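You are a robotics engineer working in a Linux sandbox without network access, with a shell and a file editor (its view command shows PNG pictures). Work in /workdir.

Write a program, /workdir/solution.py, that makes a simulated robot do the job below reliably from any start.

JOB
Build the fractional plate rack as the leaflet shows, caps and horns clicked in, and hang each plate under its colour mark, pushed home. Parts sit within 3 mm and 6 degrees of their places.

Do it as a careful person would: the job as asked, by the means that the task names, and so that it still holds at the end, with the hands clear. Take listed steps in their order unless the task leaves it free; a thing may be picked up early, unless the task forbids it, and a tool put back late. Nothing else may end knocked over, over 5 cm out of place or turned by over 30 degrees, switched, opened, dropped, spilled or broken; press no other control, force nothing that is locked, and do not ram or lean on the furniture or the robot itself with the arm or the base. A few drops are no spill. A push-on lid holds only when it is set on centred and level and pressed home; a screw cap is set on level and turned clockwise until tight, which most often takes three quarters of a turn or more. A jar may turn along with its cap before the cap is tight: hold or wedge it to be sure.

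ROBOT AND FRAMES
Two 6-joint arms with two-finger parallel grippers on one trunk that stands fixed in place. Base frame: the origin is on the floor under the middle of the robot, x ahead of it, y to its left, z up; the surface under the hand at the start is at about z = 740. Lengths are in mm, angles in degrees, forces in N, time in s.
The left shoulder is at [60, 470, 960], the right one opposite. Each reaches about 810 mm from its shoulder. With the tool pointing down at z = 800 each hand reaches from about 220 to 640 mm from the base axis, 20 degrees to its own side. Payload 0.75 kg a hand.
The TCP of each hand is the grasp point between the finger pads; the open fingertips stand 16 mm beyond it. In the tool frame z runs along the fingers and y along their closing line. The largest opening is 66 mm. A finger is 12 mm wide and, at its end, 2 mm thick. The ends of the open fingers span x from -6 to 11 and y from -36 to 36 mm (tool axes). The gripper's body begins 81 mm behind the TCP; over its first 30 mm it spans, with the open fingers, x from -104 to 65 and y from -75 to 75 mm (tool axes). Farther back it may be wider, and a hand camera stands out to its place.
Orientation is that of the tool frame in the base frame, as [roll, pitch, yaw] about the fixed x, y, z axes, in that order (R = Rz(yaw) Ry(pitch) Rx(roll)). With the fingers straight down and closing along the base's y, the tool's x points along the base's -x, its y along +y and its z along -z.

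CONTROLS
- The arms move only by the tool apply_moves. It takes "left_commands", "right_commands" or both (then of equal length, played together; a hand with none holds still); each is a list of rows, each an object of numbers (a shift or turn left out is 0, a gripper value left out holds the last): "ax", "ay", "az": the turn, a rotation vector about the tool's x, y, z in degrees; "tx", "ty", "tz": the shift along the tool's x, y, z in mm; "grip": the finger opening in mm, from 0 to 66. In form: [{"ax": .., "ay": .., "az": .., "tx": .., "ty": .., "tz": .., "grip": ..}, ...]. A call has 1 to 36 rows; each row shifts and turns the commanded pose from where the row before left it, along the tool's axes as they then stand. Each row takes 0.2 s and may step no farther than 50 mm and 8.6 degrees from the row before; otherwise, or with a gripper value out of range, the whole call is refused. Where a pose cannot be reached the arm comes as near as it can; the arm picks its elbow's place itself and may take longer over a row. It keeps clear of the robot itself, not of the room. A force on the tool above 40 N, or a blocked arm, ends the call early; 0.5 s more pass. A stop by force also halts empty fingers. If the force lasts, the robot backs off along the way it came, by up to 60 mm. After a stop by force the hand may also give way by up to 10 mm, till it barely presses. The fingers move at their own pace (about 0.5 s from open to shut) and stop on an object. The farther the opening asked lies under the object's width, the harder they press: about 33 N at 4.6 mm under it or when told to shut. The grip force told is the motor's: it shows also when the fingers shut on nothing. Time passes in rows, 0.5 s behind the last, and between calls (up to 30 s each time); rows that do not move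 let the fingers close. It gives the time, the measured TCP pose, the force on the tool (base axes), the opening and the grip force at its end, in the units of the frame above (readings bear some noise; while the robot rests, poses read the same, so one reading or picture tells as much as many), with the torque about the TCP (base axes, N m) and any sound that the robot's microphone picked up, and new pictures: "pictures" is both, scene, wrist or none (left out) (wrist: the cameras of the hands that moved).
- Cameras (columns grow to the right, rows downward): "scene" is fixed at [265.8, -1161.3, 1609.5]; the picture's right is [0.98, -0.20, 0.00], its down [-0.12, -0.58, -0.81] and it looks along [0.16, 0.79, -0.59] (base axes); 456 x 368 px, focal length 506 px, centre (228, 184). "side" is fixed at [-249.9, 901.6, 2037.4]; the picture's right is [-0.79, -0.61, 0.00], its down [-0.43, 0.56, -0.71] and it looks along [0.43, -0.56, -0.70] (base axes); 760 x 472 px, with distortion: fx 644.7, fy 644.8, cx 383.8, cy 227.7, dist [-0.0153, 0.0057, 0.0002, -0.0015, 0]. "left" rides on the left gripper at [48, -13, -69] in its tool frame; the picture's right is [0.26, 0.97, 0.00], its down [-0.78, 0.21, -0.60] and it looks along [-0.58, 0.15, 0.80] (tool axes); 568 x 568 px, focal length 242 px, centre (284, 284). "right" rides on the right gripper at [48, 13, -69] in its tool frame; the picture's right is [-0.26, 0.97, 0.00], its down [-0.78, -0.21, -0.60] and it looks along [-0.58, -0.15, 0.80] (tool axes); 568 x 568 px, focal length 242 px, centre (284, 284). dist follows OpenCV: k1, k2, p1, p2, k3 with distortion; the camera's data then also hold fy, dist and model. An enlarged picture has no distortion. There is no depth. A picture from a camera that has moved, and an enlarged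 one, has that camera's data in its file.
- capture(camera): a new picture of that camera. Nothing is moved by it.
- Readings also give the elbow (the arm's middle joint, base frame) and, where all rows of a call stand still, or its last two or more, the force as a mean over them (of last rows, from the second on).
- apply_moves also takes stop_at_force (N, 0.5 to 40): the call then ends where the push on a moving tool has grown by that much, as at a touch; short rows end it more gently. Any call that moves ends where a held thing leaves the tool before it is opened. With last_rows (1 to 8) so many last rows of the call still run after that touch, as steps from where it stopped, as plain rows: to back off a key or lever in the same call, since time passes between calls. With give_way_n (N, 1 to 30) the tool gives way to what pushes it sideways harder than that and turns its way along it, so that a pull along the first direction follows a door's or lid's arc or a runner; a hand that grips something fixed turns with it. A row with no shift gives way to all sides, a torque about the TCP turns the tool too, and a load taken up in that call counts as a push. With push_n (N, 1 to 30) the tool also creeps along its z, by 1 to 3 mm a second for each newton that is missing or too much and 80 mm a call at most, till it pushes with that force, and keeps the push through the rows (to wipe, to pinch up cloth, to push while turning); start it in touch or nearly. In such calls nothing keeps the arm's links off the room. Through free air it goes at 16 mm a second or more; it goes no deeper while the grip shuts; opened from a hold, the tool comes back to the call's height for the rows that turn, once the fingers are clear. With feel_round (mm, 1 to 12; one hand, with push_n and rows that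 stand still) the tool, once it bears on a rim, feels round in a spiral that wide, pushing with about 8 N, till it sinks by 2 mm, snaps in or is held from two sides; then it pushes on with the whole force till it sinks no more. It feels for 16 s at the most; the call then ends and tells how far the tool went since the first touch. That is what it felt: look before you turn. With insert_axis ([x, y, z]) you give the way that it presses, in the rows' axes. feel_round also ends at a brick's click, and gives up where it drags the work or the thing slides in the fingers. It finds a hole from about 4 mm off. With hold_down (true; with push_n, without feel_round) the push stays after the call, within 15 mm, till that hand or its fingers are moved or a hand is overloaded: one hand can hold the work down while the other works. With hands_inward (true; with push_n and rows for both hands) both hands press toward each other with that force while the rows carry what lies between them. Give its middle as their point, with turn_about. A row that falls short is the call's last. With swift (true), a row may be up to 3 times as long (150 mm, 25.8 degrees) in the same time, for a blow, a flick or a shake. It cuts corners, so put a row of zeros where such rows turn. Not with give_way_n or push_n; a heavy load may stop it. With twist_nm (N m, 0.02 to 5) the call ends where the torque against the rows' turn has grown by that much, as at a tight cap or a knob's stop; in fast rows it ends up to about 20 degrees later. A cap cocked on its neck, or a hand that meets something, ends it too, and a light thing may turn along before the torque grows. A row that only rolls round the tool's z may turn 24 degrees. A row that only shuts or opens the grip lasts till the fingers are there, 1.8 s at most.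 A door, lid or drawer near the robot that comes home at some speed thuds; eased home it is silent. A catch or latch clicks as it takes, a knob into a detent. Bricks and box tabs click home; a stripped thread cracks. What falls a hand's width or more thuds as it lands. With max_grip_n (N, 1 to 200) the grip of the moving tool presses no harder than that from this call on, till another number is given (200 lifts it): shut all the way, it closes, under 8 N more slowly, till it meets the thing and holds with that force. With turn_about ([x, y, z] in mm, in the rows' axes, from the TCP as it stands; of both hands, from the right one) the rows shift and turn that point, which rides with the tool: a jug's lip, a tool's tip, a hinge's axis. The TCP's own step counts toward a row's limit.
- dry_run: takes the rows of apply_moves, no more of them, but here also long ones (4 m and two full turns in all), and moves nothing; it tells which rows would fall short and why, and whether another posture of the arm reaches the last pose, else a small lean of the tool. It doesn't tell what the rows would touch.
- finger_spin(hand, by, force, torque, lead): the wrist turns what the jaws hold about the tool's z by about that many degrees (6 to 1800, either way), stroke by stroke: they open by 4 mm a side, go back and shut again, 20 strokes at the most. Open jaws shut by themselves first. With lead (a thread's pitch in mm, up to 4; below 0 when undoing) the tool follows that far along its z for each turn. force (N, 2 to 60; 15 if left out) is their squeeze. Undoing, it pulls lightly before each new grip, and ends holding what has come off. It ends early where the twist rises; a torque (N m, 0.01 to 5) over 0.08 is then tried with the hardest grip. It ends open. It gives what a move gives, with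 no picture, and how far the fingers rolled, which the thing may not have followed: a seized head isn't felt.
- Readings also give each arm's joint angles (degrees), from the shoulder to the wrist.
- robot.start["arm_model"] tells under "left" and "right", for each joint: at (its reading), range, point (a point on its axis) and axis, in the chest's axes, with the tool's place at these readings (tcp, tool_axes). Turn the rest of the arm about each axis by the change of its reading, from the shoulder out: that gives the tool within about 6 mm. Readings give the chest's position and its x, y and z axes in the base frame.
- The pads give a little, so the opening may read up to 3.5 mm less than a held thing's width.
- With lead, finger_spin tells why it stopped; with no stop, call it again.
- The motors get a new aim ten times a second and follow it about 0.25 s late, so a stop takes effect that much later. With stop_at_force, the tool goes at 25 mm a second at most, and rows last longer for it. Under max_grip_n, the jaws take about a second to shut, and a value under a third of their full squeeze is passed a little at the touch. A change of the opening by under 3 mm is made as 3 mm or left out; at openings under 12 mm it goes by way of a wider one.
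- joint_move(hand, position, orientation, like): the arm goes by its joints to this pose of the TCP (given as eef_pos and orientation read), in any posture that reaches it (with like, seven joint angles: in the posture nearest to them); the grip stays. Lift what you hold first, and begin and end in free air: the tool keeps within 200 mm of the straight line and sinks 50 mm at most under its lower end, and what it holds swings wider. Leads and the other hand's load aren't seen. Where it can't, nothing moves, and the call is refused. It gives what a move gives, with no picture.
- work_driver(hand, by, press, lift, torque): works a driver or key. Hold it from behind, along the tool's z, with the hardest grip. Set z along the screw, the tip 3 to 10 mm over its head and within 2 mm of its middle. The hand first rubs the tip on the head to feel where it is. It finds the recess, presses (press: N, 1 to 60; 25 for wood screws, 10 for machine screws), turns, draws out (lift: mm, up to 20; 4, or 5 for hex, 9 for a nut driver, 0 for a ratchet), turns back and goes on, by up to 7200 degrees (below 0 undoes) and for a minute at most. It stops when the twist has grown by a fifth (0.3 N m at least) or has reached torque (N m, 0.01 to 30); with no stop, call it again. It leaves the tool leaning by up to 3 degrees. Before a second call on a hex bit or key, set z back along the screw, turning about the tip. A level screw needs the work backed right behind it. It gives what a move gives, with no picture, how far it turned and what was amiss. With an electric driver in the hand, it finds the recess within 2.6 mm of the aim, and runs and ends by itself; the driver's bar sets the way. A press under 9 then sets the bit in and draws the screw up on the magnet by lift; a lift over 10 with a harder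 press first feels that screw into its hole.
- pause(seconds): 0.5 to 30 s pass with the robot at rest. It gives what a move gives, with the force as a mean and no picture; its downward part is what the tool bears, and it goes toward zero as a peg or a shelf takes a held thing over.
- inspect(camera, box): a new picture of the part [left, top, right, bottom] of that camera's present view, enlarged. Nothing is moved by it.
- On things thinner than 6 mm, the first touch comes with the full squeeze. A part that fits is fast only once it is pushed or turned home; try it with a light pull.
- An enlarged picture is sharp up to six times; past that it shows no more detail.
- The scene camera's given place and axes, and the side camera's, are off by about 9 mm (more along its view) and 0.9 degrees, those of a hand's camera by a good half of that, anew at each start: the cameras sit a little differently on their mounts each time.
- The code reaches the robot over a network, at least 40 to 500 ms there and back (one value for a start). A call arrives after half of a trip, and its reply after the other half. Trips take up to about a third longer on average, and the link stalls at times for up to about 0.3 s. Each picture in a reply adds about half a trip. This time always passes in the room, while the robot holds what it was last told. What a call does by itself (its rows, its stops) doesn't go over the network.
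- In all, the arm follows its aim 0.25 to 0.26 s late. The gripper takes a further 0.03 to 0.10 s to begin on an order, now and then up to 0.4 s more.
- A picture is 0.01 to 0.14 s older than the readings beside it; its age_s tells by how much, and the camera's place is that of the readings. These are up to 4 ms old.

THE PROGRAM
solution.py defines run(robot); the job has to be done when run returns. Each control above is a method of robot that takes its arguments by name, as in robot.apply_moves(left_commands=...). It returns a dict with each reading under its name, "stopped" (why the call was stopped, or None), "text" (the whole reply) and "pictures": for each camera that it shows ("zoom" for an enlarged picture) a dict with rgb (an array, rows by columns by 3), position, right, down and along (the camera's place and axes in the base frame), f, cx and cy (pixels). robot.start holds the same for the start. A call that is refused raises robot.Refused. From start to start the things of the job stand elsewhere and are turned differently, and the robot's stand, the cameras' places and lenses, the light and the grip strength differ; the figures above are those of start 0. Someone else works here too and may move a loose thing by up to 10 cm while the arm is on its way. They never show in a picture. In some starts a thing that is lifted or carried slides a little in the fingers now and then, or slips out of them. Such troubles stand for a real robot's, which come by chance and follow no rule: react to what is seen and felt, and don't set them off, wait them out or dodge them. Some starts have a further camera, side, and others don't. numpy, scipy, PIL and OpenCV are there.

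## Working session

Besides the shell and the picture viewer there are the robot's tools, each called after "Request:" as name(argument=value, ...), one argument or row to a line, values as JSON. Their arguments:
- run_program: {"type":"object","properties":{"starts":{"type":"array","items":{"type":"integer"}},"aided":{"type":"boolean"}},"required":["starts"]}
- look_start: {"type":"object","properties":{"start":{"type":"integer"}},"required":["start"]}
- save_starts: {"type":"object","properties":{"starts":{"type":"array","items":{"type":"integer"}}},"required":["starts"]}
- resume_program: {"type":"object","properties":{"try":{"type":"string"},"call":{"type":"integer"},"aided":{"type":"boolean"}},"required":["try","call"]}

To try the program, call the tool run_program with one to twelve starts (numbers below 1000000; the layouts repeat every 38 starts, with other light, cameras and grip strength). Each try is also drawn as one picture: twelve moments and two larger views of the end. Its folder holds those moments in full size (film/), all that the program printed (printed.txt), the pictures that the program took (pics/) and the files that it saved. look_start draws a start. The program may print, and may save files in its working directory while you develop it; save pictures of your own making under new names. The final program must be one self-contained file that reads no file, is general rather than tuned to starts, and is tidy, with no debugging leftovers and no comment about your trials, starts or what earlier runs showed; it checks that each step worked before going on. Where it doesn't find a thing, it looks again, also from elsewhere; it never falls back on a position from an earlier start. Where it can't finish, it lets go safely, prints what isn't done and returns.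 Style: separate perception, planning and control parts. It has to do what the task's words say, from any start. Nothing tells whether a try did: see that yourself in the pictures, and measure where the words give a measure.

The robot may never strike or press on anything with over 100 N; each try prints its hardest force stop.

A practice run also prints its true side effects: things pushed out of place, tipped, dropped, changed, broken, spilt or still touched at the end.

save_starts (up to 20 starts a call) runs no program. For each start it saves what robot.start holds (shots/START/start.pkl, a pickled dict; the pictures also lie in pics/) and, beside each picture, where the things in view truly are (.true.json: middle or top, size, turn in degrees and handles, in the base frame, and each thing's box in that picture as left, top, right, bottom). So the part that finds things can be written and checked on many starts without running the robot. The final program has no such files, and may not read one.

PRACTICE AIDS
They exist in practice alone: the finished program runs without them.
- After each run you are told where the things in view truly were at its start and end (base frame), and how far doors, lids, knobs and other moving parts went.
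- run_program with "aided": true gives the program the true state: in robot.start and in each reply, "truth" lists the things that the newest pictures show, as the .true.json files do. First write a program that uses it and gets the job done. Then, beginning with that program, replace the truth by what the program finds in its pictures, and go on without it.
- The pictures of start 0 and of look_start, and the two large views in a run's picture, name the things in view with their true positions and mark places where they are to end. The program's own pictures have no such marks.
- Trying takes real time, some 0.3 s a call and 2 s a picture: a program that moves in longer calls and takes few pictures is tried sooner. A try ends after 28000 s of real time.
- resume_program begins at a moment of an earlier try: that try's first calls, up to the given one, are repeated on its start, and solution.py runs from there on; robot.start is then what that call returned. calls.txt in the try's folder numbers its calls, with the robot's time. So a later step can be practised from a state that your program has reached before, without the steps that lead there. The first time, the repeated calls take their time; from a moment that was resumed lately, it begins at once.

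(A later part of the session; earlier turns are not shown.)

```bash
cd /workdir && grep -h '^\[\(6[89]\|[789][0-9]\|10[0-9]\) ' runs/019_start3/log.txt | grep -v 'bear\|carry\|rack' | sed -E 's/ +/ /g; s/\[ /[/g; s/ sd\[[^]]*\]//;s/^\[([0-9]+) [0-9]+s\]/\1/' | cut -c1-150; echo; grep -h '^\[\(6[6-9]\|7[0-9]\) ' runs/019_start10/log.txt | grep -v 'bear\|rack' | sed -E 's/ +/ /g; s/\[ /[/g; s/ sd\[[^]]*\]//;s/^\[([0-9]+) [0-9]+s\]/\1/' | cut -c1-150; ls runs/019_start3/d0[6-9]*
```

```text
68 meas cap q0.76/237 d[0.7 -0. 0.3 -1.3 -1.6 1.4] at [1.3 167.1 139. ] r[1.8 -1.7 -178.6] err [-0.6 0. -0.5] yaw -89.0 tilt 0 
69 l move 12 err [-0.5 -2. -1.4 -0.1 0. -0.4] dq[-15 32 -30 -13 2 25] F[-11.8 8. 0.1] g29.6
70 l move 5 err [0.7 2.7 -2.9 0.5 0.8 0. ] dq[29 63 -67 4 98 -3] F[-9.7 5.1 -0.2] g29.6
71 l move 6 err [1.1 -2.2 1.1 -0.5 -0.3 -0.1] dq[-2 11 -30 -35 -27 29] F[2.5 -1.3 2.1] g29.6
72 l move 3 err [0.8 0.1 0.2 0.1 -0.3 0.1] dq[-2 -6 6 22 -23 -7] F[2.8 -1.4 2. ] g29.6
73 l touch 6 err [2.1 -1.3 9.5 -0.8 -0.6 0.2] dq[11 -73 -38 -26 19 -12] F[4.9 -3.3 10.4] g29.6
74 l touch 1 err [2.9 -2.3 9.7 -0.9 -0.9 0.1] dq[3 -68 -47 -19 -10 5] F[11.6 -7.5 4. ] g29.6
75 l touch 0 err [3.3 -2.6 9.7 -1.1 -0.9 0.2] dq[8 -67 -46 -38 -24 9] F[12.1 -7. 4.8] g29.6
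76 l move 15 err [-0.8 0.5 -3.8 0.5 0.4 0.1] dq[-8 38 -8 28 19 -35] F[-0.1 0.1 -4.1] g29.6
79 l move 6 err [0.4 -0.6 0.3 -0.1 0.1 0. ] dq[2 14 -29 -13 14 -3] F[11.8 -7. -3.4] g29.6
81 meas cap q0.76/238 d[0. -0. 0.1 -0.2 -0.2 0. ] at [1.2 165.4 141.4] r[0. -0.5 -179.9] err [0.2 -0.6 -0.1] yaw -91.0 tilt 2 
82 l move 12 err [0. 0.7 1.3 -0.1 -0. -0. ] dq[8 -21 16 -5 2 13] F[-0.4 0.5 2.8] g29.6
83 l touch 7 err [2.1 -1.6 10. -0.8 -0.6 -0.2] dq[9 -67 -57 -31 38 25] F[2. -1. 10.5] g29.6
84 l touch 1 err [2.5 -2.4 9.7 -1.1 -0.7 0.3] dq[10 -75 -30 -53 -17 3] F[11.5 -7.6 2.8] g29.6
85 l touch 1 err [3.3 -3. 9.5 -0.9 -0.7 0.3] dq[4 -44 -89 -29 16 -22] F[12. -7.2 3.2] g29.6
86 l move 16 err [-1.5 0.3 -2.8 0.1 0.3 -0. ] dq[-3 4 44 -10 -18 9] F[3.3 -1. -4.1] g29.6
89 l move 6 err [0.2 0.7 -0.4 0. -0.1 0.1] dq[5 -11 28 4 -25 0] F[6.1 -3. -3.8] g29.6
91 meas cap q0.78/238 d[-0. 0.2 0.1 0. -0.1 0.1] at [0.8 166.7 141.1] r[0.2 0.1 -179.8] err [-0.1 -0.3 -0.4] yaw -91.0 tilt 2 
92 l move 12 err [1. -1. 0.9 -0.2 0. -0.2] dq[6 26 -59 -25 30 20] F[1.5 -1. 4.1] g29.6
93 l move 3 err [0.2 -0.3 -2.3 0.2 0.1 -0.1] dq[-5 39 -33 15 16 -6] F[-3.3 2.9 2. ] g29.6
94 l touch 4 err [1.5 -1.9 9.7 -1. -0.4 -0. ] dq[12 -71 -40 -58 27 24] F[5.7 -3.7 12.1] g29.6
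95 l touch 0 err [1.7 -2. 9.8 -0.7 -0.5 0.4] dq[2 -67 -54 -21 33 -43] F[11.2 -7.7 3.3] g29.6
96 l touch 1 err [2.3 -2. 9.8 -0.9 -0.7 0.2] dq[6 -77 -32 -31 -4 -2] F[12.7 -7.5 2. ] g29.6
97 l move 16 err [-0.5 0.7 -2.1 0.4 0.5 0. ] dq[1 37 -34 15 56 -21] F[1.2 0.3 -4.8] g29.6
100 l move 4 err [0.5 -0.7 1.2 -0.3 -0. -0. ] dq[5 1 -20 -24 4 9] F[13.6 -9.1 -2.4] g29.6
102 meas cap q0.80/239 d[-0. 0.1 -0. 0.6 0.4 -0.4] at [1. 165.4 142.4] r[0.6 -0.5 179.7] err [0. 0.4 -0.1] yaw -91.0 tilt 2 
103 l move 13 err [-0.2 0.3 0.8 0. -0.1 -0.2] dq[-1 -14 10 8 3 12] F[12.9 -9.2 -1.7] g29.6
104 l touch 6 err [1. -0.6 9.7 -0.6 -0.4 0.1] dq[8 -86 -20 -20 40 -11] F[-3.8 2.8 9.9] g29.6
105 l touch 3 err [3. -1.9 9.9 -0.9 -0.7 0. ] dq[13 -57 -73 -34 28 12] F[8.9 -6.4 3.3] g29.6
106 l touch 0 err [3.1 -1.9 9.9 -0.9 -1. 0.5] dq[5 -85 -20 -15 -37 -35] F[11.5 -7.2 3.5] g29.6
107 l move 15 err [-1.5 1. -3.2 0.2 0.1 -0.1] dq[-4 -11 78 6 -45 18] F[0.9 -0.4 -4.9] g29.6

66 r move 536 err [-2.7 -1.4 -9.9 -1.3 0.1 -0.1] dq[34 79 24 19 55 -18] F[-2.6 -10.3 2.5] g65.6
68 meas cap q0.83/235 d[-0.7 0.2 0.5 -0.5 1. 0. ] at [-0.1 167.9 141.3] r[-1.5 -1.6 -179.3] err [-0.1 -0.1 -0.2] yaw -89.0 tilt 1 
69 l move 14 err [-1.1 -2.9 -1. -0.3 0.1 -0.2] dq[-21 15 -8 -34 -15 6] F[1.2 0.4 3. ] g29.6
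70 l move 3 err [-0.2 -0.2 -0.3 0.1 0.2 -0.1] dq[-1 21 -30 -6 36 9] F[-1.3 0. 2.5] g29.6
71 l touch 4 err [0.9 -0.6 10.4 -0.3 -0.4 0. ] dq[0 -88 -50 -2 84 0] F[2.2 -1.2 16.2] g29.6
72 l touch 1 err [2. -1.3 10.6 -0.6 -1. -0.1] dq[-2 -109 -17 5 6 4] F[8.2 -5.2 5.3] g29.6
73 l touch 1 err [2.7 -2.2 10.6 -0.6 -1. -0.4] dq[-6 -87 -56 3 23 31] F[10.4 -5.8 4.6] g29.6
74 l move 18 err [-0.4 -0.4 0.7 -0.1 0. 0.1] dq[-2 -9 3 -10 1 -4] F[0.1 0.2 -5.3] g29.6
76 carry 0.0 left w30.2 q[-34 37 73 3 70 57] z[0. 0. -1.]
77 l move 4 err [-0.4 -0.6 1.3 -0.1 -0.2 -0.3] dq[-7 -25 17 -1 -16 19] F[7.2 -4.2 -1.8] g29.6
79 meas cap q0.84/239 d[-0.1 0.1 0.2 -0.2 0. -0.2] at [0.3 166.1 142.9] r[-0.4 0.5 179.5] err [0.3 0.1 0.4] yaw -90.0 tilt 0 
runs/019_start3/d061_cap.jpg
runs/019_start3/d068_cap.jpg
runs/019_start3/d078_rack.jpg
runs/019_start3/d081_cap.jpg
runs/019_start3/d088_rack.jpg
runs/019_start3/d091_cap.jpg
runs/019_start3/d099_rack.jpg
```

```bash
cd /workdir && wc -l parts/*.py dev/*.py && cat parts/50_control.py
```

```text
   262 parts/10_geometry.py
   146 parts/20_models.py
   339 parts/30_perception.py
   120 parts/35_sight.py
   176 parts/40_arm.py
   158 parts/50_control.py
   359 parts/60_planning.py
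   191 parts/70_handling.py
   300 parts/80_job.py
    53 dev/ba.py
    51 dev/ba2.py
    13 dev/build.py
    71 dev/cal.py
   111 dev/debug.py
     4 dev/ed.py
    17 dev/err.py
    26 dev/err2.py
    21 dev/fing.py
    31 dev/fing2.py
    26 dev/g.py
    22 dev/geo.py
    47 dev/kin.py
    56 dev/lib0.py
    56 dev/model0.py
    15 dev/mont.py
    49 dev/plan.py
    16 dev/plot.py
     8 dev/pm.py
    65 dev/world2.py
     1 dev/y0.py
  2810 total


# ======================================================================================
# Control: moving one arm and its fingers
# ======================================================================================

class Trouble(Exception):
    """A step has not gone as planned."""


class Link:
    """The robot's controls, and the clicks that its replies have told of."""

    def __init__(self, robot):
        self.robot, self.start, self.sounds = robot, robot.start, []

    def call(self, control, **arguments):
        try:
            reply = getattr(self.robot, control)(**arguments)
        except self.robot.Refused as refusal:
            raise Trouble(f'a call was refused: {refusal}') from refusal
        self.sounds += re.findall('snap|pop', ' '.join(re.findall('heard: .*', reply['text'])))
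        return reply

    def has_heard(self, sound):
        """Whether a sound has come since this was last asked."""
        heard = sound in self.sounds
        self.sounds = [other for other in self.sounds if other != sound]
        return heard


class Arm:
    """One arm.  Poses given to it and by it are true poses of the tool in the base frame."""

    ROW_SHIFT, ROW_TURN, MOST_ROWS = 38.0, 7 * DEG, 36
    RUN_UP, MOST_GIVE = 7.0, 7.0

    def __init__(self, link, side):
        self.link, self.side = link, side
        self._read(link.start)
        self.mount = inverse(forward(side, self.q)) @ given_camera(link.start['pictures'][side])
        self.eye = self.mount
        self.calibration, self.drive = Calibration(side), Drive(side, self.q)
        self.held = self.hold = self.grasp = self.twin = None

    def _read(self, reply):
        axes = Rotation.from_euler('xyz', reply[f'{self.side}_orientation'], degrees=True).as_matrix()
        self.q = backward(self.side, pose(reply[f'{self.side}_eef_pos'], axes))
        self.opening, self.force = reply[f'{self.side}_grip_width'], np.array(reply[f'{self.side}_wrist_force'])
        self.reply = reply

    def _call(self, rows):
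        """Plays rows; false if the call was stopped, which makes both arms' commands the measured poses."""
        before = self.q
        self._read(self.link.call('apply_moves', **{f'{self.side}_commands': rows}))
        self.calibration.travelled(abs(self.q - before).sum())
        if self.held:
            self.held.pose = self.tool @ self.hold
        if self.reply['stopped']:
            for arm in (self, self.twin):
                arm.drive.restart(arm.q, 3.0)
            self.twin._read(self.reply)
        return not self.reply['stopped']

    @property
    def tool(self):
        return self.calibration.tool(self.q)

    @property
    def hand(self):
        return Body('hand', hand_solids(max(self.opening, 0.0)), self.tool)

    def recalibrate(self, camera, covariance):
        self.calibration.learn(self.q, self.eye, camera, covariance)
        if self.held:
            self.held.pose = self.tool @ self.hold

    def _straight(self, start, goal):
        """The joint path along a straight line."""
        way = difference(goal, start)
        count = int(np.linalg.norm(way[:3]) / 10 + np.linalg.norm(way[3:]) / (4 * DEG)) + 1
        path = [self.calibration.joints(moved(start, way * k / count)) for k in range(count + 1)]
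        if any(q is None for q in path) or abs(np.diff(path, axis=0)).max() > 40 * DEG:
            raise Trouble(f'the {self.side} arm cannot follow the line')
        return path

    def _timed(self, corners, pace):
        """A joint path cut into rows, eased in and out."""
        dense = sampled(corners)
        tools = [forward(self.side, q) for q in dense]
        steps = np.array([difference(b, a) for a, b in zip(tools, tools[1:])])
        length = np.r_[0, np.cumsum(1e-6 + np.maximum.reduce([
            np.linalg.norm(steps[:, :3], axis=1) / self.ROW_SHIFT, np.linalg.norm(steps[:, 3:], axis=1) / self.ROW_TURN,
            abs(np.diff(dense, axis=0)).max(1) / (1.5 * self.ROW_TURN)]))] / pace
        speed = np.ones(int(length[-1] + 2.5))
        speed[0], speed[-2:] = 0.5, (0.5, 0.2)
        times = np.cumsum(speed) * length[-1] / speed.sum()
        return np.array([np.interp(times, length, angles) for angles in dense.T]).T

    def follow(self, *legs, pace=1.0, grip=None, touching=False):
        """Goes along joint paths; `touching` says that the hand or its load may end on something."""
        rows = self.drive.moving(np.vstack([self.q, *(self._timed(leg, pace) for leg in legs)]))
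        if grip is not None:
            rows[0]['grip'] = grip
        for first in range(0, len(rows), self.MOST_ROWS):
            if not self._call(rows[first:first + self.MOST_ROWS]):
                raise Trouble(f'the {self.side} arm {self.reply["stopped"]}')
        if not touching and 'out of reach' not in self.reply['text']:
            self.drive.learn(self.q)

    def line(self, *goals, pace=0.5, grip=None, touching=False):
        legs = [self._straight(start, goal) for start, goal in zip([self.tool, *goals], goals)]
        self.follow(*legs, pace=pace, grip=grip, touching=touching)

    def miss(self, goal, direction, points=(TIP,)):
        """The farthest that any of some points of the tool's frame lies from its goal, mainly across a direction."""
        gaps = apply(goal, points) - apply(self.tool, points)
        return np.linalg.norm(gaps - 0.6 * np.outer(gaps @ direction, direction), axis=1).max()

    def settle(self, goal, direction, tolerance, points=(TIP,), tries=4):
        """Comes up to a pose in free air along a direction, so that the joints' play is taken up for going on."""
        for _ in range(tries):
            behind = (goal[:3, 3] - self.tool[:3, 3]) @ direction
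            self.line(*([shifted(goal, -self.RUN_UP * direction)] if behind < self.RUN_UP else []), goal)
            if self.miss(goal, direction, points) < tolerance:
                break

    def grip(self, opening):
        self._call([{'grip': opening}])

    def exert(self, point, force):
        """Has the tool, held up where it is, exert a force at one of its points."""
        if force.any() or self.drive.pressed.any():
            self._call(self.drive.pressing(self.q, point, force))

    def push(self, point, direction, forces, steady=None):
        """Presses on a point with rising force till something snaps or gives way.

        `steady` is called to take up the other hand's part in this again after a stop.
        """
        start, point = self.tool, apply(inverse(self.tool), point)
        for force in forces:
            if steady and self.reply['stopped']:
                steady()
            self.exert(point, force * direction)
            given = np.linalg.norm(apply(self.tool, point) - apply(start, point))
            if 'snap' in self.link.sounds or given > self.MOST_GIVE:
                break
        self.exert(point, np.zeros(3))

    def take(self, part, grasp):
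        self.held, self.hold, self.grasp = part, inverse(self.tool) @ part.pose, grasp
        self.drive.bear((apply(self.hold, part.solids[0].centre), WEIGHTS[part.kind] * EZ))

    def release(self, opening):
        self.held = None
        self.drive.bear(None)
        self.grip(opening)
```

```bash
cd /workdir && cat parts/80_job.py
```

```text
# ======================================================================================
# The job: the leaflet's steps
# ======================================================================================

CLICK_FORCES, NUDGE = (8, 11, 14, 17, 20, 23, 26, 29), (6,)


class Caught(Trouble):
    """A part has not gone in, but is still in the hand."""


class Step:
    """One part to be brought to its seat.  The subclasses say where that is and how the part goes in."""

    kind, clicks = None, False
    NEAR, TILT = 1.8, 4 * DEG

    def __init__(self, worker, name):
        self.worker, self.name, self.part = worker, name, None
        self.inserted = self.clicked = False

    @property
    def frame(self):
        return self.worker.scene.base.pose

    def direction(self, axis):
        return self.frame[:3, :3] @ axis

    def offset(self):
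        """How far the part lies from its seat, along the rack's axes, and by how much it is turned."""
        way = difference(self.part.pose, most_alike(self.kind, self.seat, self.part.pose))
        return way[:3] @ self.frame[:3, :3], np.linalg.norm(way[3:])

    def fetch(self):
        """Gets a fitting part into a hand that can put it in; gives the plan for that."""
        worker, planner = self.worker, self.worker.planner
        while True:
            arm = self.part and worker.holder(self.part)
            if not arm:
                free = [part for part in worker.scene.parts if part.kind == self.kind and not part.built]
                for onward in ([self.place], []):
                    plan, self.part = min(((planner.transfer(part, [place_of(part), *onward]), part) for part in free),
                                          key=lambda pair: pair[0].cost)
                    if plan.arm:
                        break
                else:
                    raise Trouble(f'the {self.kind} is out of reach')
                worker.pick_up(self.part, plan)
                continue
            plan = planner.placing(arm, self.place)
            if plan.arm:
                return plan
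            if self.kind in RINGS:
                worker.hand_over(arm, self.place)
            else:
                stopover = planner.stopover(arm, self.place)
                if stopover is None:
                    raise Trouble(f'the {self.kind} cannot be brought to its place')
                worker.put_down(arm, stopover)

    def attempt(self):
        """Goes on with the step from where it stands; true if the part is then seen in its seat."""
        worker = self.worker
        if self.inserted:
            arm = self.press()
            watcher = worker.watch(arm, self.part, self.seat)
        else:
            plan = self.fetch()
            arm, watcher = plan.arm, worker.carry(plan, self.place)
            worker.link.has_heard('snap')
            try:
                self.insert(arm, watcher)
            except Caught:
                self.back_out(arm)
                raise
            worker.let_go(arm)
            self.inserted = True
            if self.kind in RINGS:
                return False
            watcher = worker.watch(arm, self.part, self.seat)
        self.clicked |= worker.link.has_heard('snap')
        return self.check(arm, watcher)

    def back_out(self, arm):
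        place = self.place
        out = -unit(place.way_in)
        arm.line(shifted(arm.tool, out * (np.linalg.norm(place.way_in) - (self.part.position - place.pose[:3, 3]) @ out)))
        self.worker.sight.follow_rack()

    def check(self, arm, watcher):
        part, seat = self.part, most_alike(self.kind, self.seat, self.part.pose)
        part.pose = seat
        if not self.worker.sight.measure(part, self.worker.views_of(part, arm, watcher), spread(3, 3)):
            raise Missing(f'the {self.kind} is not to be seen in its place')
        shift, turn = self.offset()
        if np.linalg.norm(shift) < self.NEAR and turn < self.TILT and self.clicked >= self.clicks:
            part.pose, part.built, part.firm = seat, True, True
        return part.built

    def feel_in(self, arm, inward, depth, across):
        """Leads the held part into a fit of some depth; where it bears on the rim, sways it across till it sinks."""
        seated = self.worker.tool_for(arm, self.seat)
        sways = [[0 * EX]] + [[self.direction(s * wide * axis) for s in (-1, 1, 0)] for wide in (2, 3.5) for axis in across]
        for sway in sways:
            arm.line(*(shifted(seated, aside) for aside in sway), pace=0.1, touching=True)
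            if (seated[:3, 3] - arm.tool[:3, 3]) @ inward < depth - 4:
                return
        raise Caught(f'the {self.kind} has caught on its way in')


class PanelStep(Step):
    """The panel slides down between the posts."""

    kind = 'panel'
    CORNERS = np.array([(0, s * PANEL_HALF, 0) for s in SIDES])
    NEAR = 2.5

    @property
    def seat(self):
        return self.frame @ pose([0, 0, BASE_TOP])

    @property
    def place(self):
        return Place(self.seat, -(POST_TOP - BASE_TOP + 16) * EZ)

    def insert(self, arm, watcher):
        """One corner goes in first and finds its post's web, which leaves all the play for the other."""
        end = np.sign(SHOULDERS[arm.side][1])

        def slanted(first, second, gap):
            tilt = rot(EX * end * (first - second) / (2 * PANEL_HALF))
            return self.frame @ pose([0, end * (1 - gap), POST_TOP + (first + second) / 2], tilt)

        def go(*poses):
            arm.line(*(self.worker.tool_for(arm, goal) for goal in poses), pace=0.2, touching=True)

        self.worker.line_up(arm, watcher, slanted(5, 20, 4), -EZ, self.CORNERS, 1.3)
        go(slanted(-6, 9, 4), slanted(-6, 9, -0.5))
        go(slanted(-7, 3, -0.5))
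        go(slanted(-12, -6, -0.5), slanted(-22, -22, 0.5))
        self.worker.measure_load(arm, watcher)
        if apply(arm.held.pose, self.CORNERS)[:, 2].max() > TABLE_Z + POST_TOP - 8:
            raise Caught('the panel has caught on a post')
        go(shifted(self.seat, -2 * EZ))

    def press(self):
        return self.worker.press(self.part, apply(self.seat, PANEL_HEIGHT * EZ), -(self.offset()[0][2] + 15) * EZ, NUDGE)


class CapStep(Step):
    """A cap goes astride a post and clicks."""

    kind, clicks = 'cap', True
    FEET = np.array([(s * 12.5, 0, CAP_TOP - CAP_HEIGHT) for s in SIDES])

    def __init__(self, worker, name, y):
        super().__init__(worker, name)
        self.y = y

    @property
    def seat(self):
        return self.frame @ pose([0, self.y, POST_TOP + 1])

    @property
    def place(self):
        return Place(self.seat, -28 * EZ)

    def insert(self, arm, watcher):
        self.worker.line_up(arm, watcher, shifted(self.seat, 15 * EZ), -EZ, self.FEET, 1.0)
        self.feel_in(arm, -EZ, CAP_HEIGHT - CAP_TOP, [EX])
        arm.push(arm.held.position, -EZ, CLICK_FORCES[:-1])

    def press(self):
        return self.worker.press(self.part, apply(self.seat, CAP_TOP * EZ), -20 * EZ, CLICK_FORCES)


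class HornStep(Step):
    """A horn's peg goes into a hole of the panel and clicks, while the other hand keeps the rack from sliding."""

    kind, clicks = 'horn', True
    ENDS = np.array([(-HORN_LENGTH / 4, 0, 0), (HORN_LENGTH / 2 + PEG_LENGTH, 0, 0)])

    def __init__(self, worker, name, mark):
        super().__init__(worker, name)
        self.y = MARKS[mark]

    @property
    def seat(self):
        return self.frame @ pose([PANEL_FACE - HORN_LENGTH / 2, self.y, BASE_TOP + HOLE_HEIGHT])

    @property
    def place(self):
        return Place(self.seat, self.direction((PEG_LENGTH + 16) * EX))

    def spots(self):
        """Where the rack can be held down; the nearer to the end that is pushed, the better."""
        def spot(point):
            return abs(point[1] - 1.6 * self.y) / 25, apply(self.frame, point)

        scene = self.worker.scene
        tops = {cap: apply(inverse(self.frame) @ cap.pose, CAP_TOP * EZ) for cap in scene.rack() if cap.kind == 'cap'}
        return {scene.base: [spot([-68, y, BASE_TOP]) for y in range(-60, 181, 30)],
                **{cap: [spot(top)] for cap, top in tops.items()}}

    def insert(self, arm, watcher):
        inward = self.direction(EX)
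        self.worker.line_up(arm, watcher, shifted(self.seat, -(PEG_LENGTH + 4) * inward), inward, self.ENDS, 1.2)
        with self.worker.holding_down(arm, self.spots()) as steady:
            self.feel_in(arm, inward, PEG_LENGTH, [EY, EZ])
            arm.push(apply(arm.held.pose, HORN_LENGTH / 2 * EX), unit(inward - 0.1 * EZ), CLICK_FORCES, steady)
        if 'snap' not in self.worker.link.sounds:
            raise Caught('the horn has not clicked in')
        self.worker.sight.follow_rack()

    def press(self):
        return self.worker.press(self.part, apply(self.seat, -HORN_LENGTH / 2 * EX), self.direction(22 * EX), NUDGE)


class RingStep(Step):
    """A bumper or a plate is hung on a horn, in front of what hangs there, and pushed home."""

    def __init__(self, worker, name, kind, mark, stack):
        super().__init__(worker, name)
        self.kind, self.y, self.stack, self.thickness = kind, MARKS[mark], stack, RINGS[kind][1]

    def on_horn(self, ahead, above):
        """The pose some way in front of the stack and above the horn's axis."""
        return self.frame @ pose([PANEL_FACE - self.stack - ahead, self.y, BASE_TOP + HOLE_HEIGHT + above])

    @property
    def seat(self):
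        return self.on_horn(self.thickness / 2, HORN_RADIUS - BORE)

    @property
    def place(self):
        free = HORN_LENGTH - self.stack
        gap = min(18, free - self.thickness - 7)
        return Place(self.on_horn(gap + self.thickness / 2, 0), self.direction((free - gap + 12) * EX))

    def insert(self, arm, watcher):
        place = self.place
        self.worker.line_up(arm, watcher, shifted(place.pose, -place.way_in + self.direction(5 * EX)),
                            self.direction(EX), np.zeros((1, 3)), 1.5)
        arm.line(self.worker.tool_for(arm, place.pose), pace=0.25, touching=True)
        if np.linalg.norm(arm.held.position - place.pose[:3, 3]) > 5:
            raise Caught(f'the {self.kind} has caught on the horn')
        arm.line(self.worker.tool_for(arm, shifted(place.pose, -2 * EZ)), pace=0.25, touching=True)

    def press(self):
        way_in = self.direction((10 - self.offset()[0][0]) * EX)
        self.part.pose = most_alike(self.kind, self.seat, self.part.pose)
        return self.worker.press(self.part, self.on_horn(self.thickness, 31)[:3, 3], way_in, NUDGE)


class Job:
    """The leaflet's steps in their order."""

    TRIES = 6

    def __init__(self, worker):
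        self.worker = worker
        self.steps = [PanelStep(worker, 'the panel')]
        self.steps += [CapStep(worker, f'the {side} cap', y) for side, y in (('left', POST_Y), ('right', -POST_Y))]
        self.steps += [HornStep(worker, f'the horn under the {mark} mark', mark)
                       for mark in ('white', 'orange', 'teal')]
        self.steps += [RingStep(worker, f'the bumper under the {mark} mark', 'bumper', mark, 0) for mark in MARKS]
        for mark, count in (('orange', 4), ('teal', 4), ('white', 2)):
            self.steps += [RingStep(worker, f'{mark} plate {k + 1}', mark, mark,
                                    RINGS['bumper'][1] + k * RINGS[mark][1]) for k in range(count)]

    def prepare(self):
        worker = self.worker
        views = worker.survey()
        panel = worker.scene.parts[0]
        guesses = [panel.at(shifted(panel.pose, [x, 0, z])) for x, z in [(0, 0)] + [(x, -6) for x in range(-50, 70, 20)]]
        worker.scene.parts.remove(panel)
        fit = max((worker.sight.fit(guess, list(views.values()), spread([8, 10, 1], [0.3, 0.5, 4])) for guess in guesses),
                  key=lambda fit: fit.score)
        panel.pose = fit.pose
        worker.scene.parts.append(panel)
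        for _ in range(2):
            worker.sight.search('cap', views)

    def do(self, step):
        for _ in range(self.TRIES):
            try:
                if step.attempt():
                    return
            except Caught as trouble:
                print(f'{step.name}: {trouble}')
        raise Trouble(f'{step.name} could not be put in')


def run(robot):
    job = Job(Worker(robot))
    job.prepare()
    for step in job.steps:
        job.do(step)
```

```bash
cd /workdir && cat parts/70_handling.py
```

```text
# ======================================================================================
# Handling: the two arms at work, guided by the cameras
# ======================================================================================

class Missing(Trouble):
    """A part is not where it was thought to be."""


class Worker:
    """Picks parts up, passes them on, lines them up, puts them down and presses them."""

    HOLD_DOWN = 18.0

    def __init__(self, robot):
        self.link = Link(robot)
        self.arms = {side: Arm(self.link, side) for side in SHOULDERS}
        self.arms['left'].twin, self.arms['right'].twin = self.arms['right'], self.arms['left']
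        self.sight = Sight(self.link, self.arms)
        self.scene = self.planner = None

    def holder(self, part):
        return next((arm for arm in self.arms.values() if arm.held is part), None)

    @staticmethod
    def rest_posture(arm, y=450.0):
        return backward(arm.side, pointing([330, y * np.sign(SHOULDERS[arm.side][1]), 1010], leaning((EY, -10)), EY))

    def survey(self):
        """Finds the kit, first from one pair of lookouts and then from others."""
        for y in (260.0, 450.0, 160.0):
            for arm in self.arms.values():
                arm.follow([arm.q, self.rest_posture(arm, y)], grip=66)
                if arm.eye is arm.mount:
                    self.sight.find_eye(arm)
            views = self.sight.find_kit()
            if views:
                self.scene, self.planner = self.sight.scene, Planner(self.sight.scene, self.arms)
                return views
        raise Trouble('the kit is nowhere to be seen')

    def travel(self, arm, goal, grip=None, onward=()):
        """Goes to a posture by a free route; an empty other hand makes way for that and for the onward poses."""
        other = arm.twin
        corners = self.planner.route(arm, goal, max(arm.opening, grip or 0), other if other.held else None)
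        postures = [q for q in (*sampled(corners, 8 * DEG), *map(arm.calibration.joints, onward)) if q is not None]
        if not other.held and arms_gap(arm, postures, other, other.q) < Planner.ARMS_GAP:
            other.follow(self.planner.route(other, self.rest_posture(other), other.opening))
        arm.follow(corners, grip=grip)

    def travel_to(self, arm, tool, grip=None, onward=()):
        goal = arm.calibration.joints(tool)
        if goal is None:
            raise Trouble(f'the {arm.side} arm cannot reach there')
        self.travel(arm, goal, grip, onward)

    def watch(self, arm, part, where, onward=()):
        """Has the other hand's camera watch a part in some pose; gives that camera's name, or None if it cannot."""
        other, skin = arm.twin, SKINS[part.kind]
        postures = [q for q in (arm.q, *map(arm.calibration.joints, onward)) if q is not None]
        goal = self.planner.lookout(other, apply(where, skin[::len(skin) // 25]), arm, postures,
                                    (330, 390) if part.kind == 'panel' else (240, 300, 360))
        if goal is None:
            return None
        if abs(goal - other.q).max() > DEG or other.opening < 60:
            other.follow(self.planner.route(other, goal, 66, arm), grip=66)
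        return other.side

    def views_of(self, part, arm, watcher):
        """A part as the hand's own camera sees it, and enlarged as the watching one does."""
        views = [self.sight.look(arm.side)]
        if watcher:
            size = 2 * part.solids[0].radius + 90
            views.append(self.sight.look(watcher, cube(apply(part.pose, part.solids[0].centre), size)))
        return views

    def grasp(self, part, plan):
        """Closes a hand on a part, looking at it afresh from two distances before the fingers go round it."""
        arm, grasp, tool = plan.arm, plan.grasp, plan.tools[0]
        relative, part.firm = inverse(part.pose) @ tool, False
        self.travel_to(arm, backed(tool, grasp.depth + STANDOFF), min(grasp.width + APPROACH_PLAY, 66), [tool])
        for shift, turn, back in ((4, 5, grasp.depth + 2), (1.5, 2, 0)):
            prior = spread([shift, shift, shift if self.holder(part) else 1],
                           [1, 2, turn / 3 if part.kind == 'panel' else turn])
            if not self.sight.measure(part, [self.sight.look(arm.side)], prior):
                raise Missing(f'the {part.kind} is no longer where it was')
            part.pose = most_alike(part.kind, part.pose, tool @ inverse(relative))
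            arm.settle(backed(part.pose @ relative, back), tool[:3, 2], 1.6 if back == 0 else 2.5)
        arm.grip(0)
        if not grasp.width - 4.5 < arm.opening < grasp.width + 2.5:
            raise Missing(f'the fingers did not close on the {part.kind}')
        arm.take(part, grasp)

    def pick_up(self, part, plan):
        self.grasp(part, plan)
        plan.arm.line(shifted(plan.arm.tool, part.way_out))

    def measure_load(self, arm, watcher):
        """Finds how the part lies in the hand."""
        part = arm.held
        views = self.views_of(part, arm, watcher)
        for scale in (1, 3):
            if self.sight.measure(part, views, scale ** 2 * spread([2.5, 1.5, 2.5], [2.5, 5, 2], arm.tool[:3, :3]),
                                  apply(arm.tool, TIP)):
                arm.hold = inverse(arm.tool) @ part.pose
                return
        raise Trouble(f'the {part.kind} is not to be seen in the hand')

    @staticmethod
    def tool_for(arm, goal):
        """The pose of the tool that puts its load at a goal."""
        return most_alike(arm.held.kind, goal, arm.held.pose) @ inverse(arm.hold)

    def line_up(self, arm, watcher, goal, direction, points, tolerance):
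        """Brings some points of the load, by sight and along a direction, to where they lie in a goal pose."""
        for _ in range(3):
            self.measure_load(arm, watcher)
            tool, in_hand = self.tool_for(arm, goal), apply(arm.hold, points)
            if arm.miss(tool, direction, in_hand) < 10:
                break
            arm.line(shifted(tool, -arm.RUN_UP * direction))
        arm.settle(tool, direction, tolerance, in_hand)

    def carry(self, plan, place):
        """Carries the load to where its way in begins; gives the camera that watches there."""
        arm, tool = plan.arm, plan.tools[-1]
        self.travel_to(arm, shifted(tool, -place.way_in), onward=[tool])
        return self.watch(arm, arm.held, shifted(place.pose, -place.way_in / 2), [tool])

    def let_go(self, arm):
        arm.release(min(arm.grasp.width + RELEASE_PLAY, 66))
        arm.line(backed(arm.tool, arm.grasp.depth + STANDOFF))

    def hand_over(self, giver, place):
        """Passes the load to the other hand, so that that one can bring it to a Place."""
        part, taker = giver.held, giver.twin
        offer, plan = self.planner.handover(giver, taker, place)
        if offer is None:
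            raise Trouble(f'the {part.kind} cannot be passed to the other hand')
        self.travel(giver, offer)
        self.measure_load(giver, None)
        offered = giver.calibration.tool(offer) @ giver.hold
        self.grasp(part, plan._replace(tools=[part.pose @ inverse(offered) @ plan.tools[0]]))
        self.let_go(giver)

    def put_down(self, arm, place):
        """Sets the load on the table."""
        part = arm.held
        watcher = self.carry(self.planner.placing(arm, place), place)
        self.line_up(arm, watcher, shifted(place.pose, 8 * EZ), -EZ, np.zeros((1, 3)), 3)
        arm.line(self.tool_for(arm, place.pose), pace=0.2, touching=True)
        self.let_go(arm)
        part.pose, part.way_out = most_alike(part.kind, place.pose, part.pose), -place.way_in

    def _touch(self, plan, way_in):
        """Brings shut fingertips along their way in to where a plan has them press; gives where they came from."""
        (arm, tool), direction = plan, unit(way_in)
        start = shifted(tool, -way_in)
        self.travel_to(arm, shifted(start, -15 * direction), 0, [tool])
        self.sight.look(arm.side)
        arm.settle(start, direction, 1.5)
        arm.line(shifted(tool, direction), pace=0.25, touching=True)
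        return shifted(start, -15 * direction)

    def press(self, part, point, way_in, forces):
        """Pushes a part with shut fingertips till they reach a point, and then with some forces; gives the arm."""
        plan = self.planner.press(part, [(0, point)], way_in, 600 / forces[-1] ** 0.8)[1]
        if plan is None:
            raise Trouble(f'neither hand can press the {part.kind}')
        arm, start = plan[0], self._touch(plan, way_in)
        arm.push(apply(arm.tool, TIP), unit(way_in), forces)
        arm.line(start)
        return arm

    @contextmanager
    def holding_down(self, busy, spots):
        """Has the other hand press down meanwhile, on the best of some spots given for each of some bodies."""
        plan = min((self.planner.press(body, each, -15 * EZ, 70, busy) for body, each in spots.items()),
                   key=lambda pair: pair[0])[1]
        if plan is None:
            yield None
            return
        arm, start = plan[0], self._touch(plan, -15 * EZ)
        steady = partial(arm.exert, TIP, -self.HOLD_DOWN * EZ)
        steady()
        try:
            yield steady
        finally:
            arm.exert(TIP, np.zeros(3))
            arm.line(start)
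```

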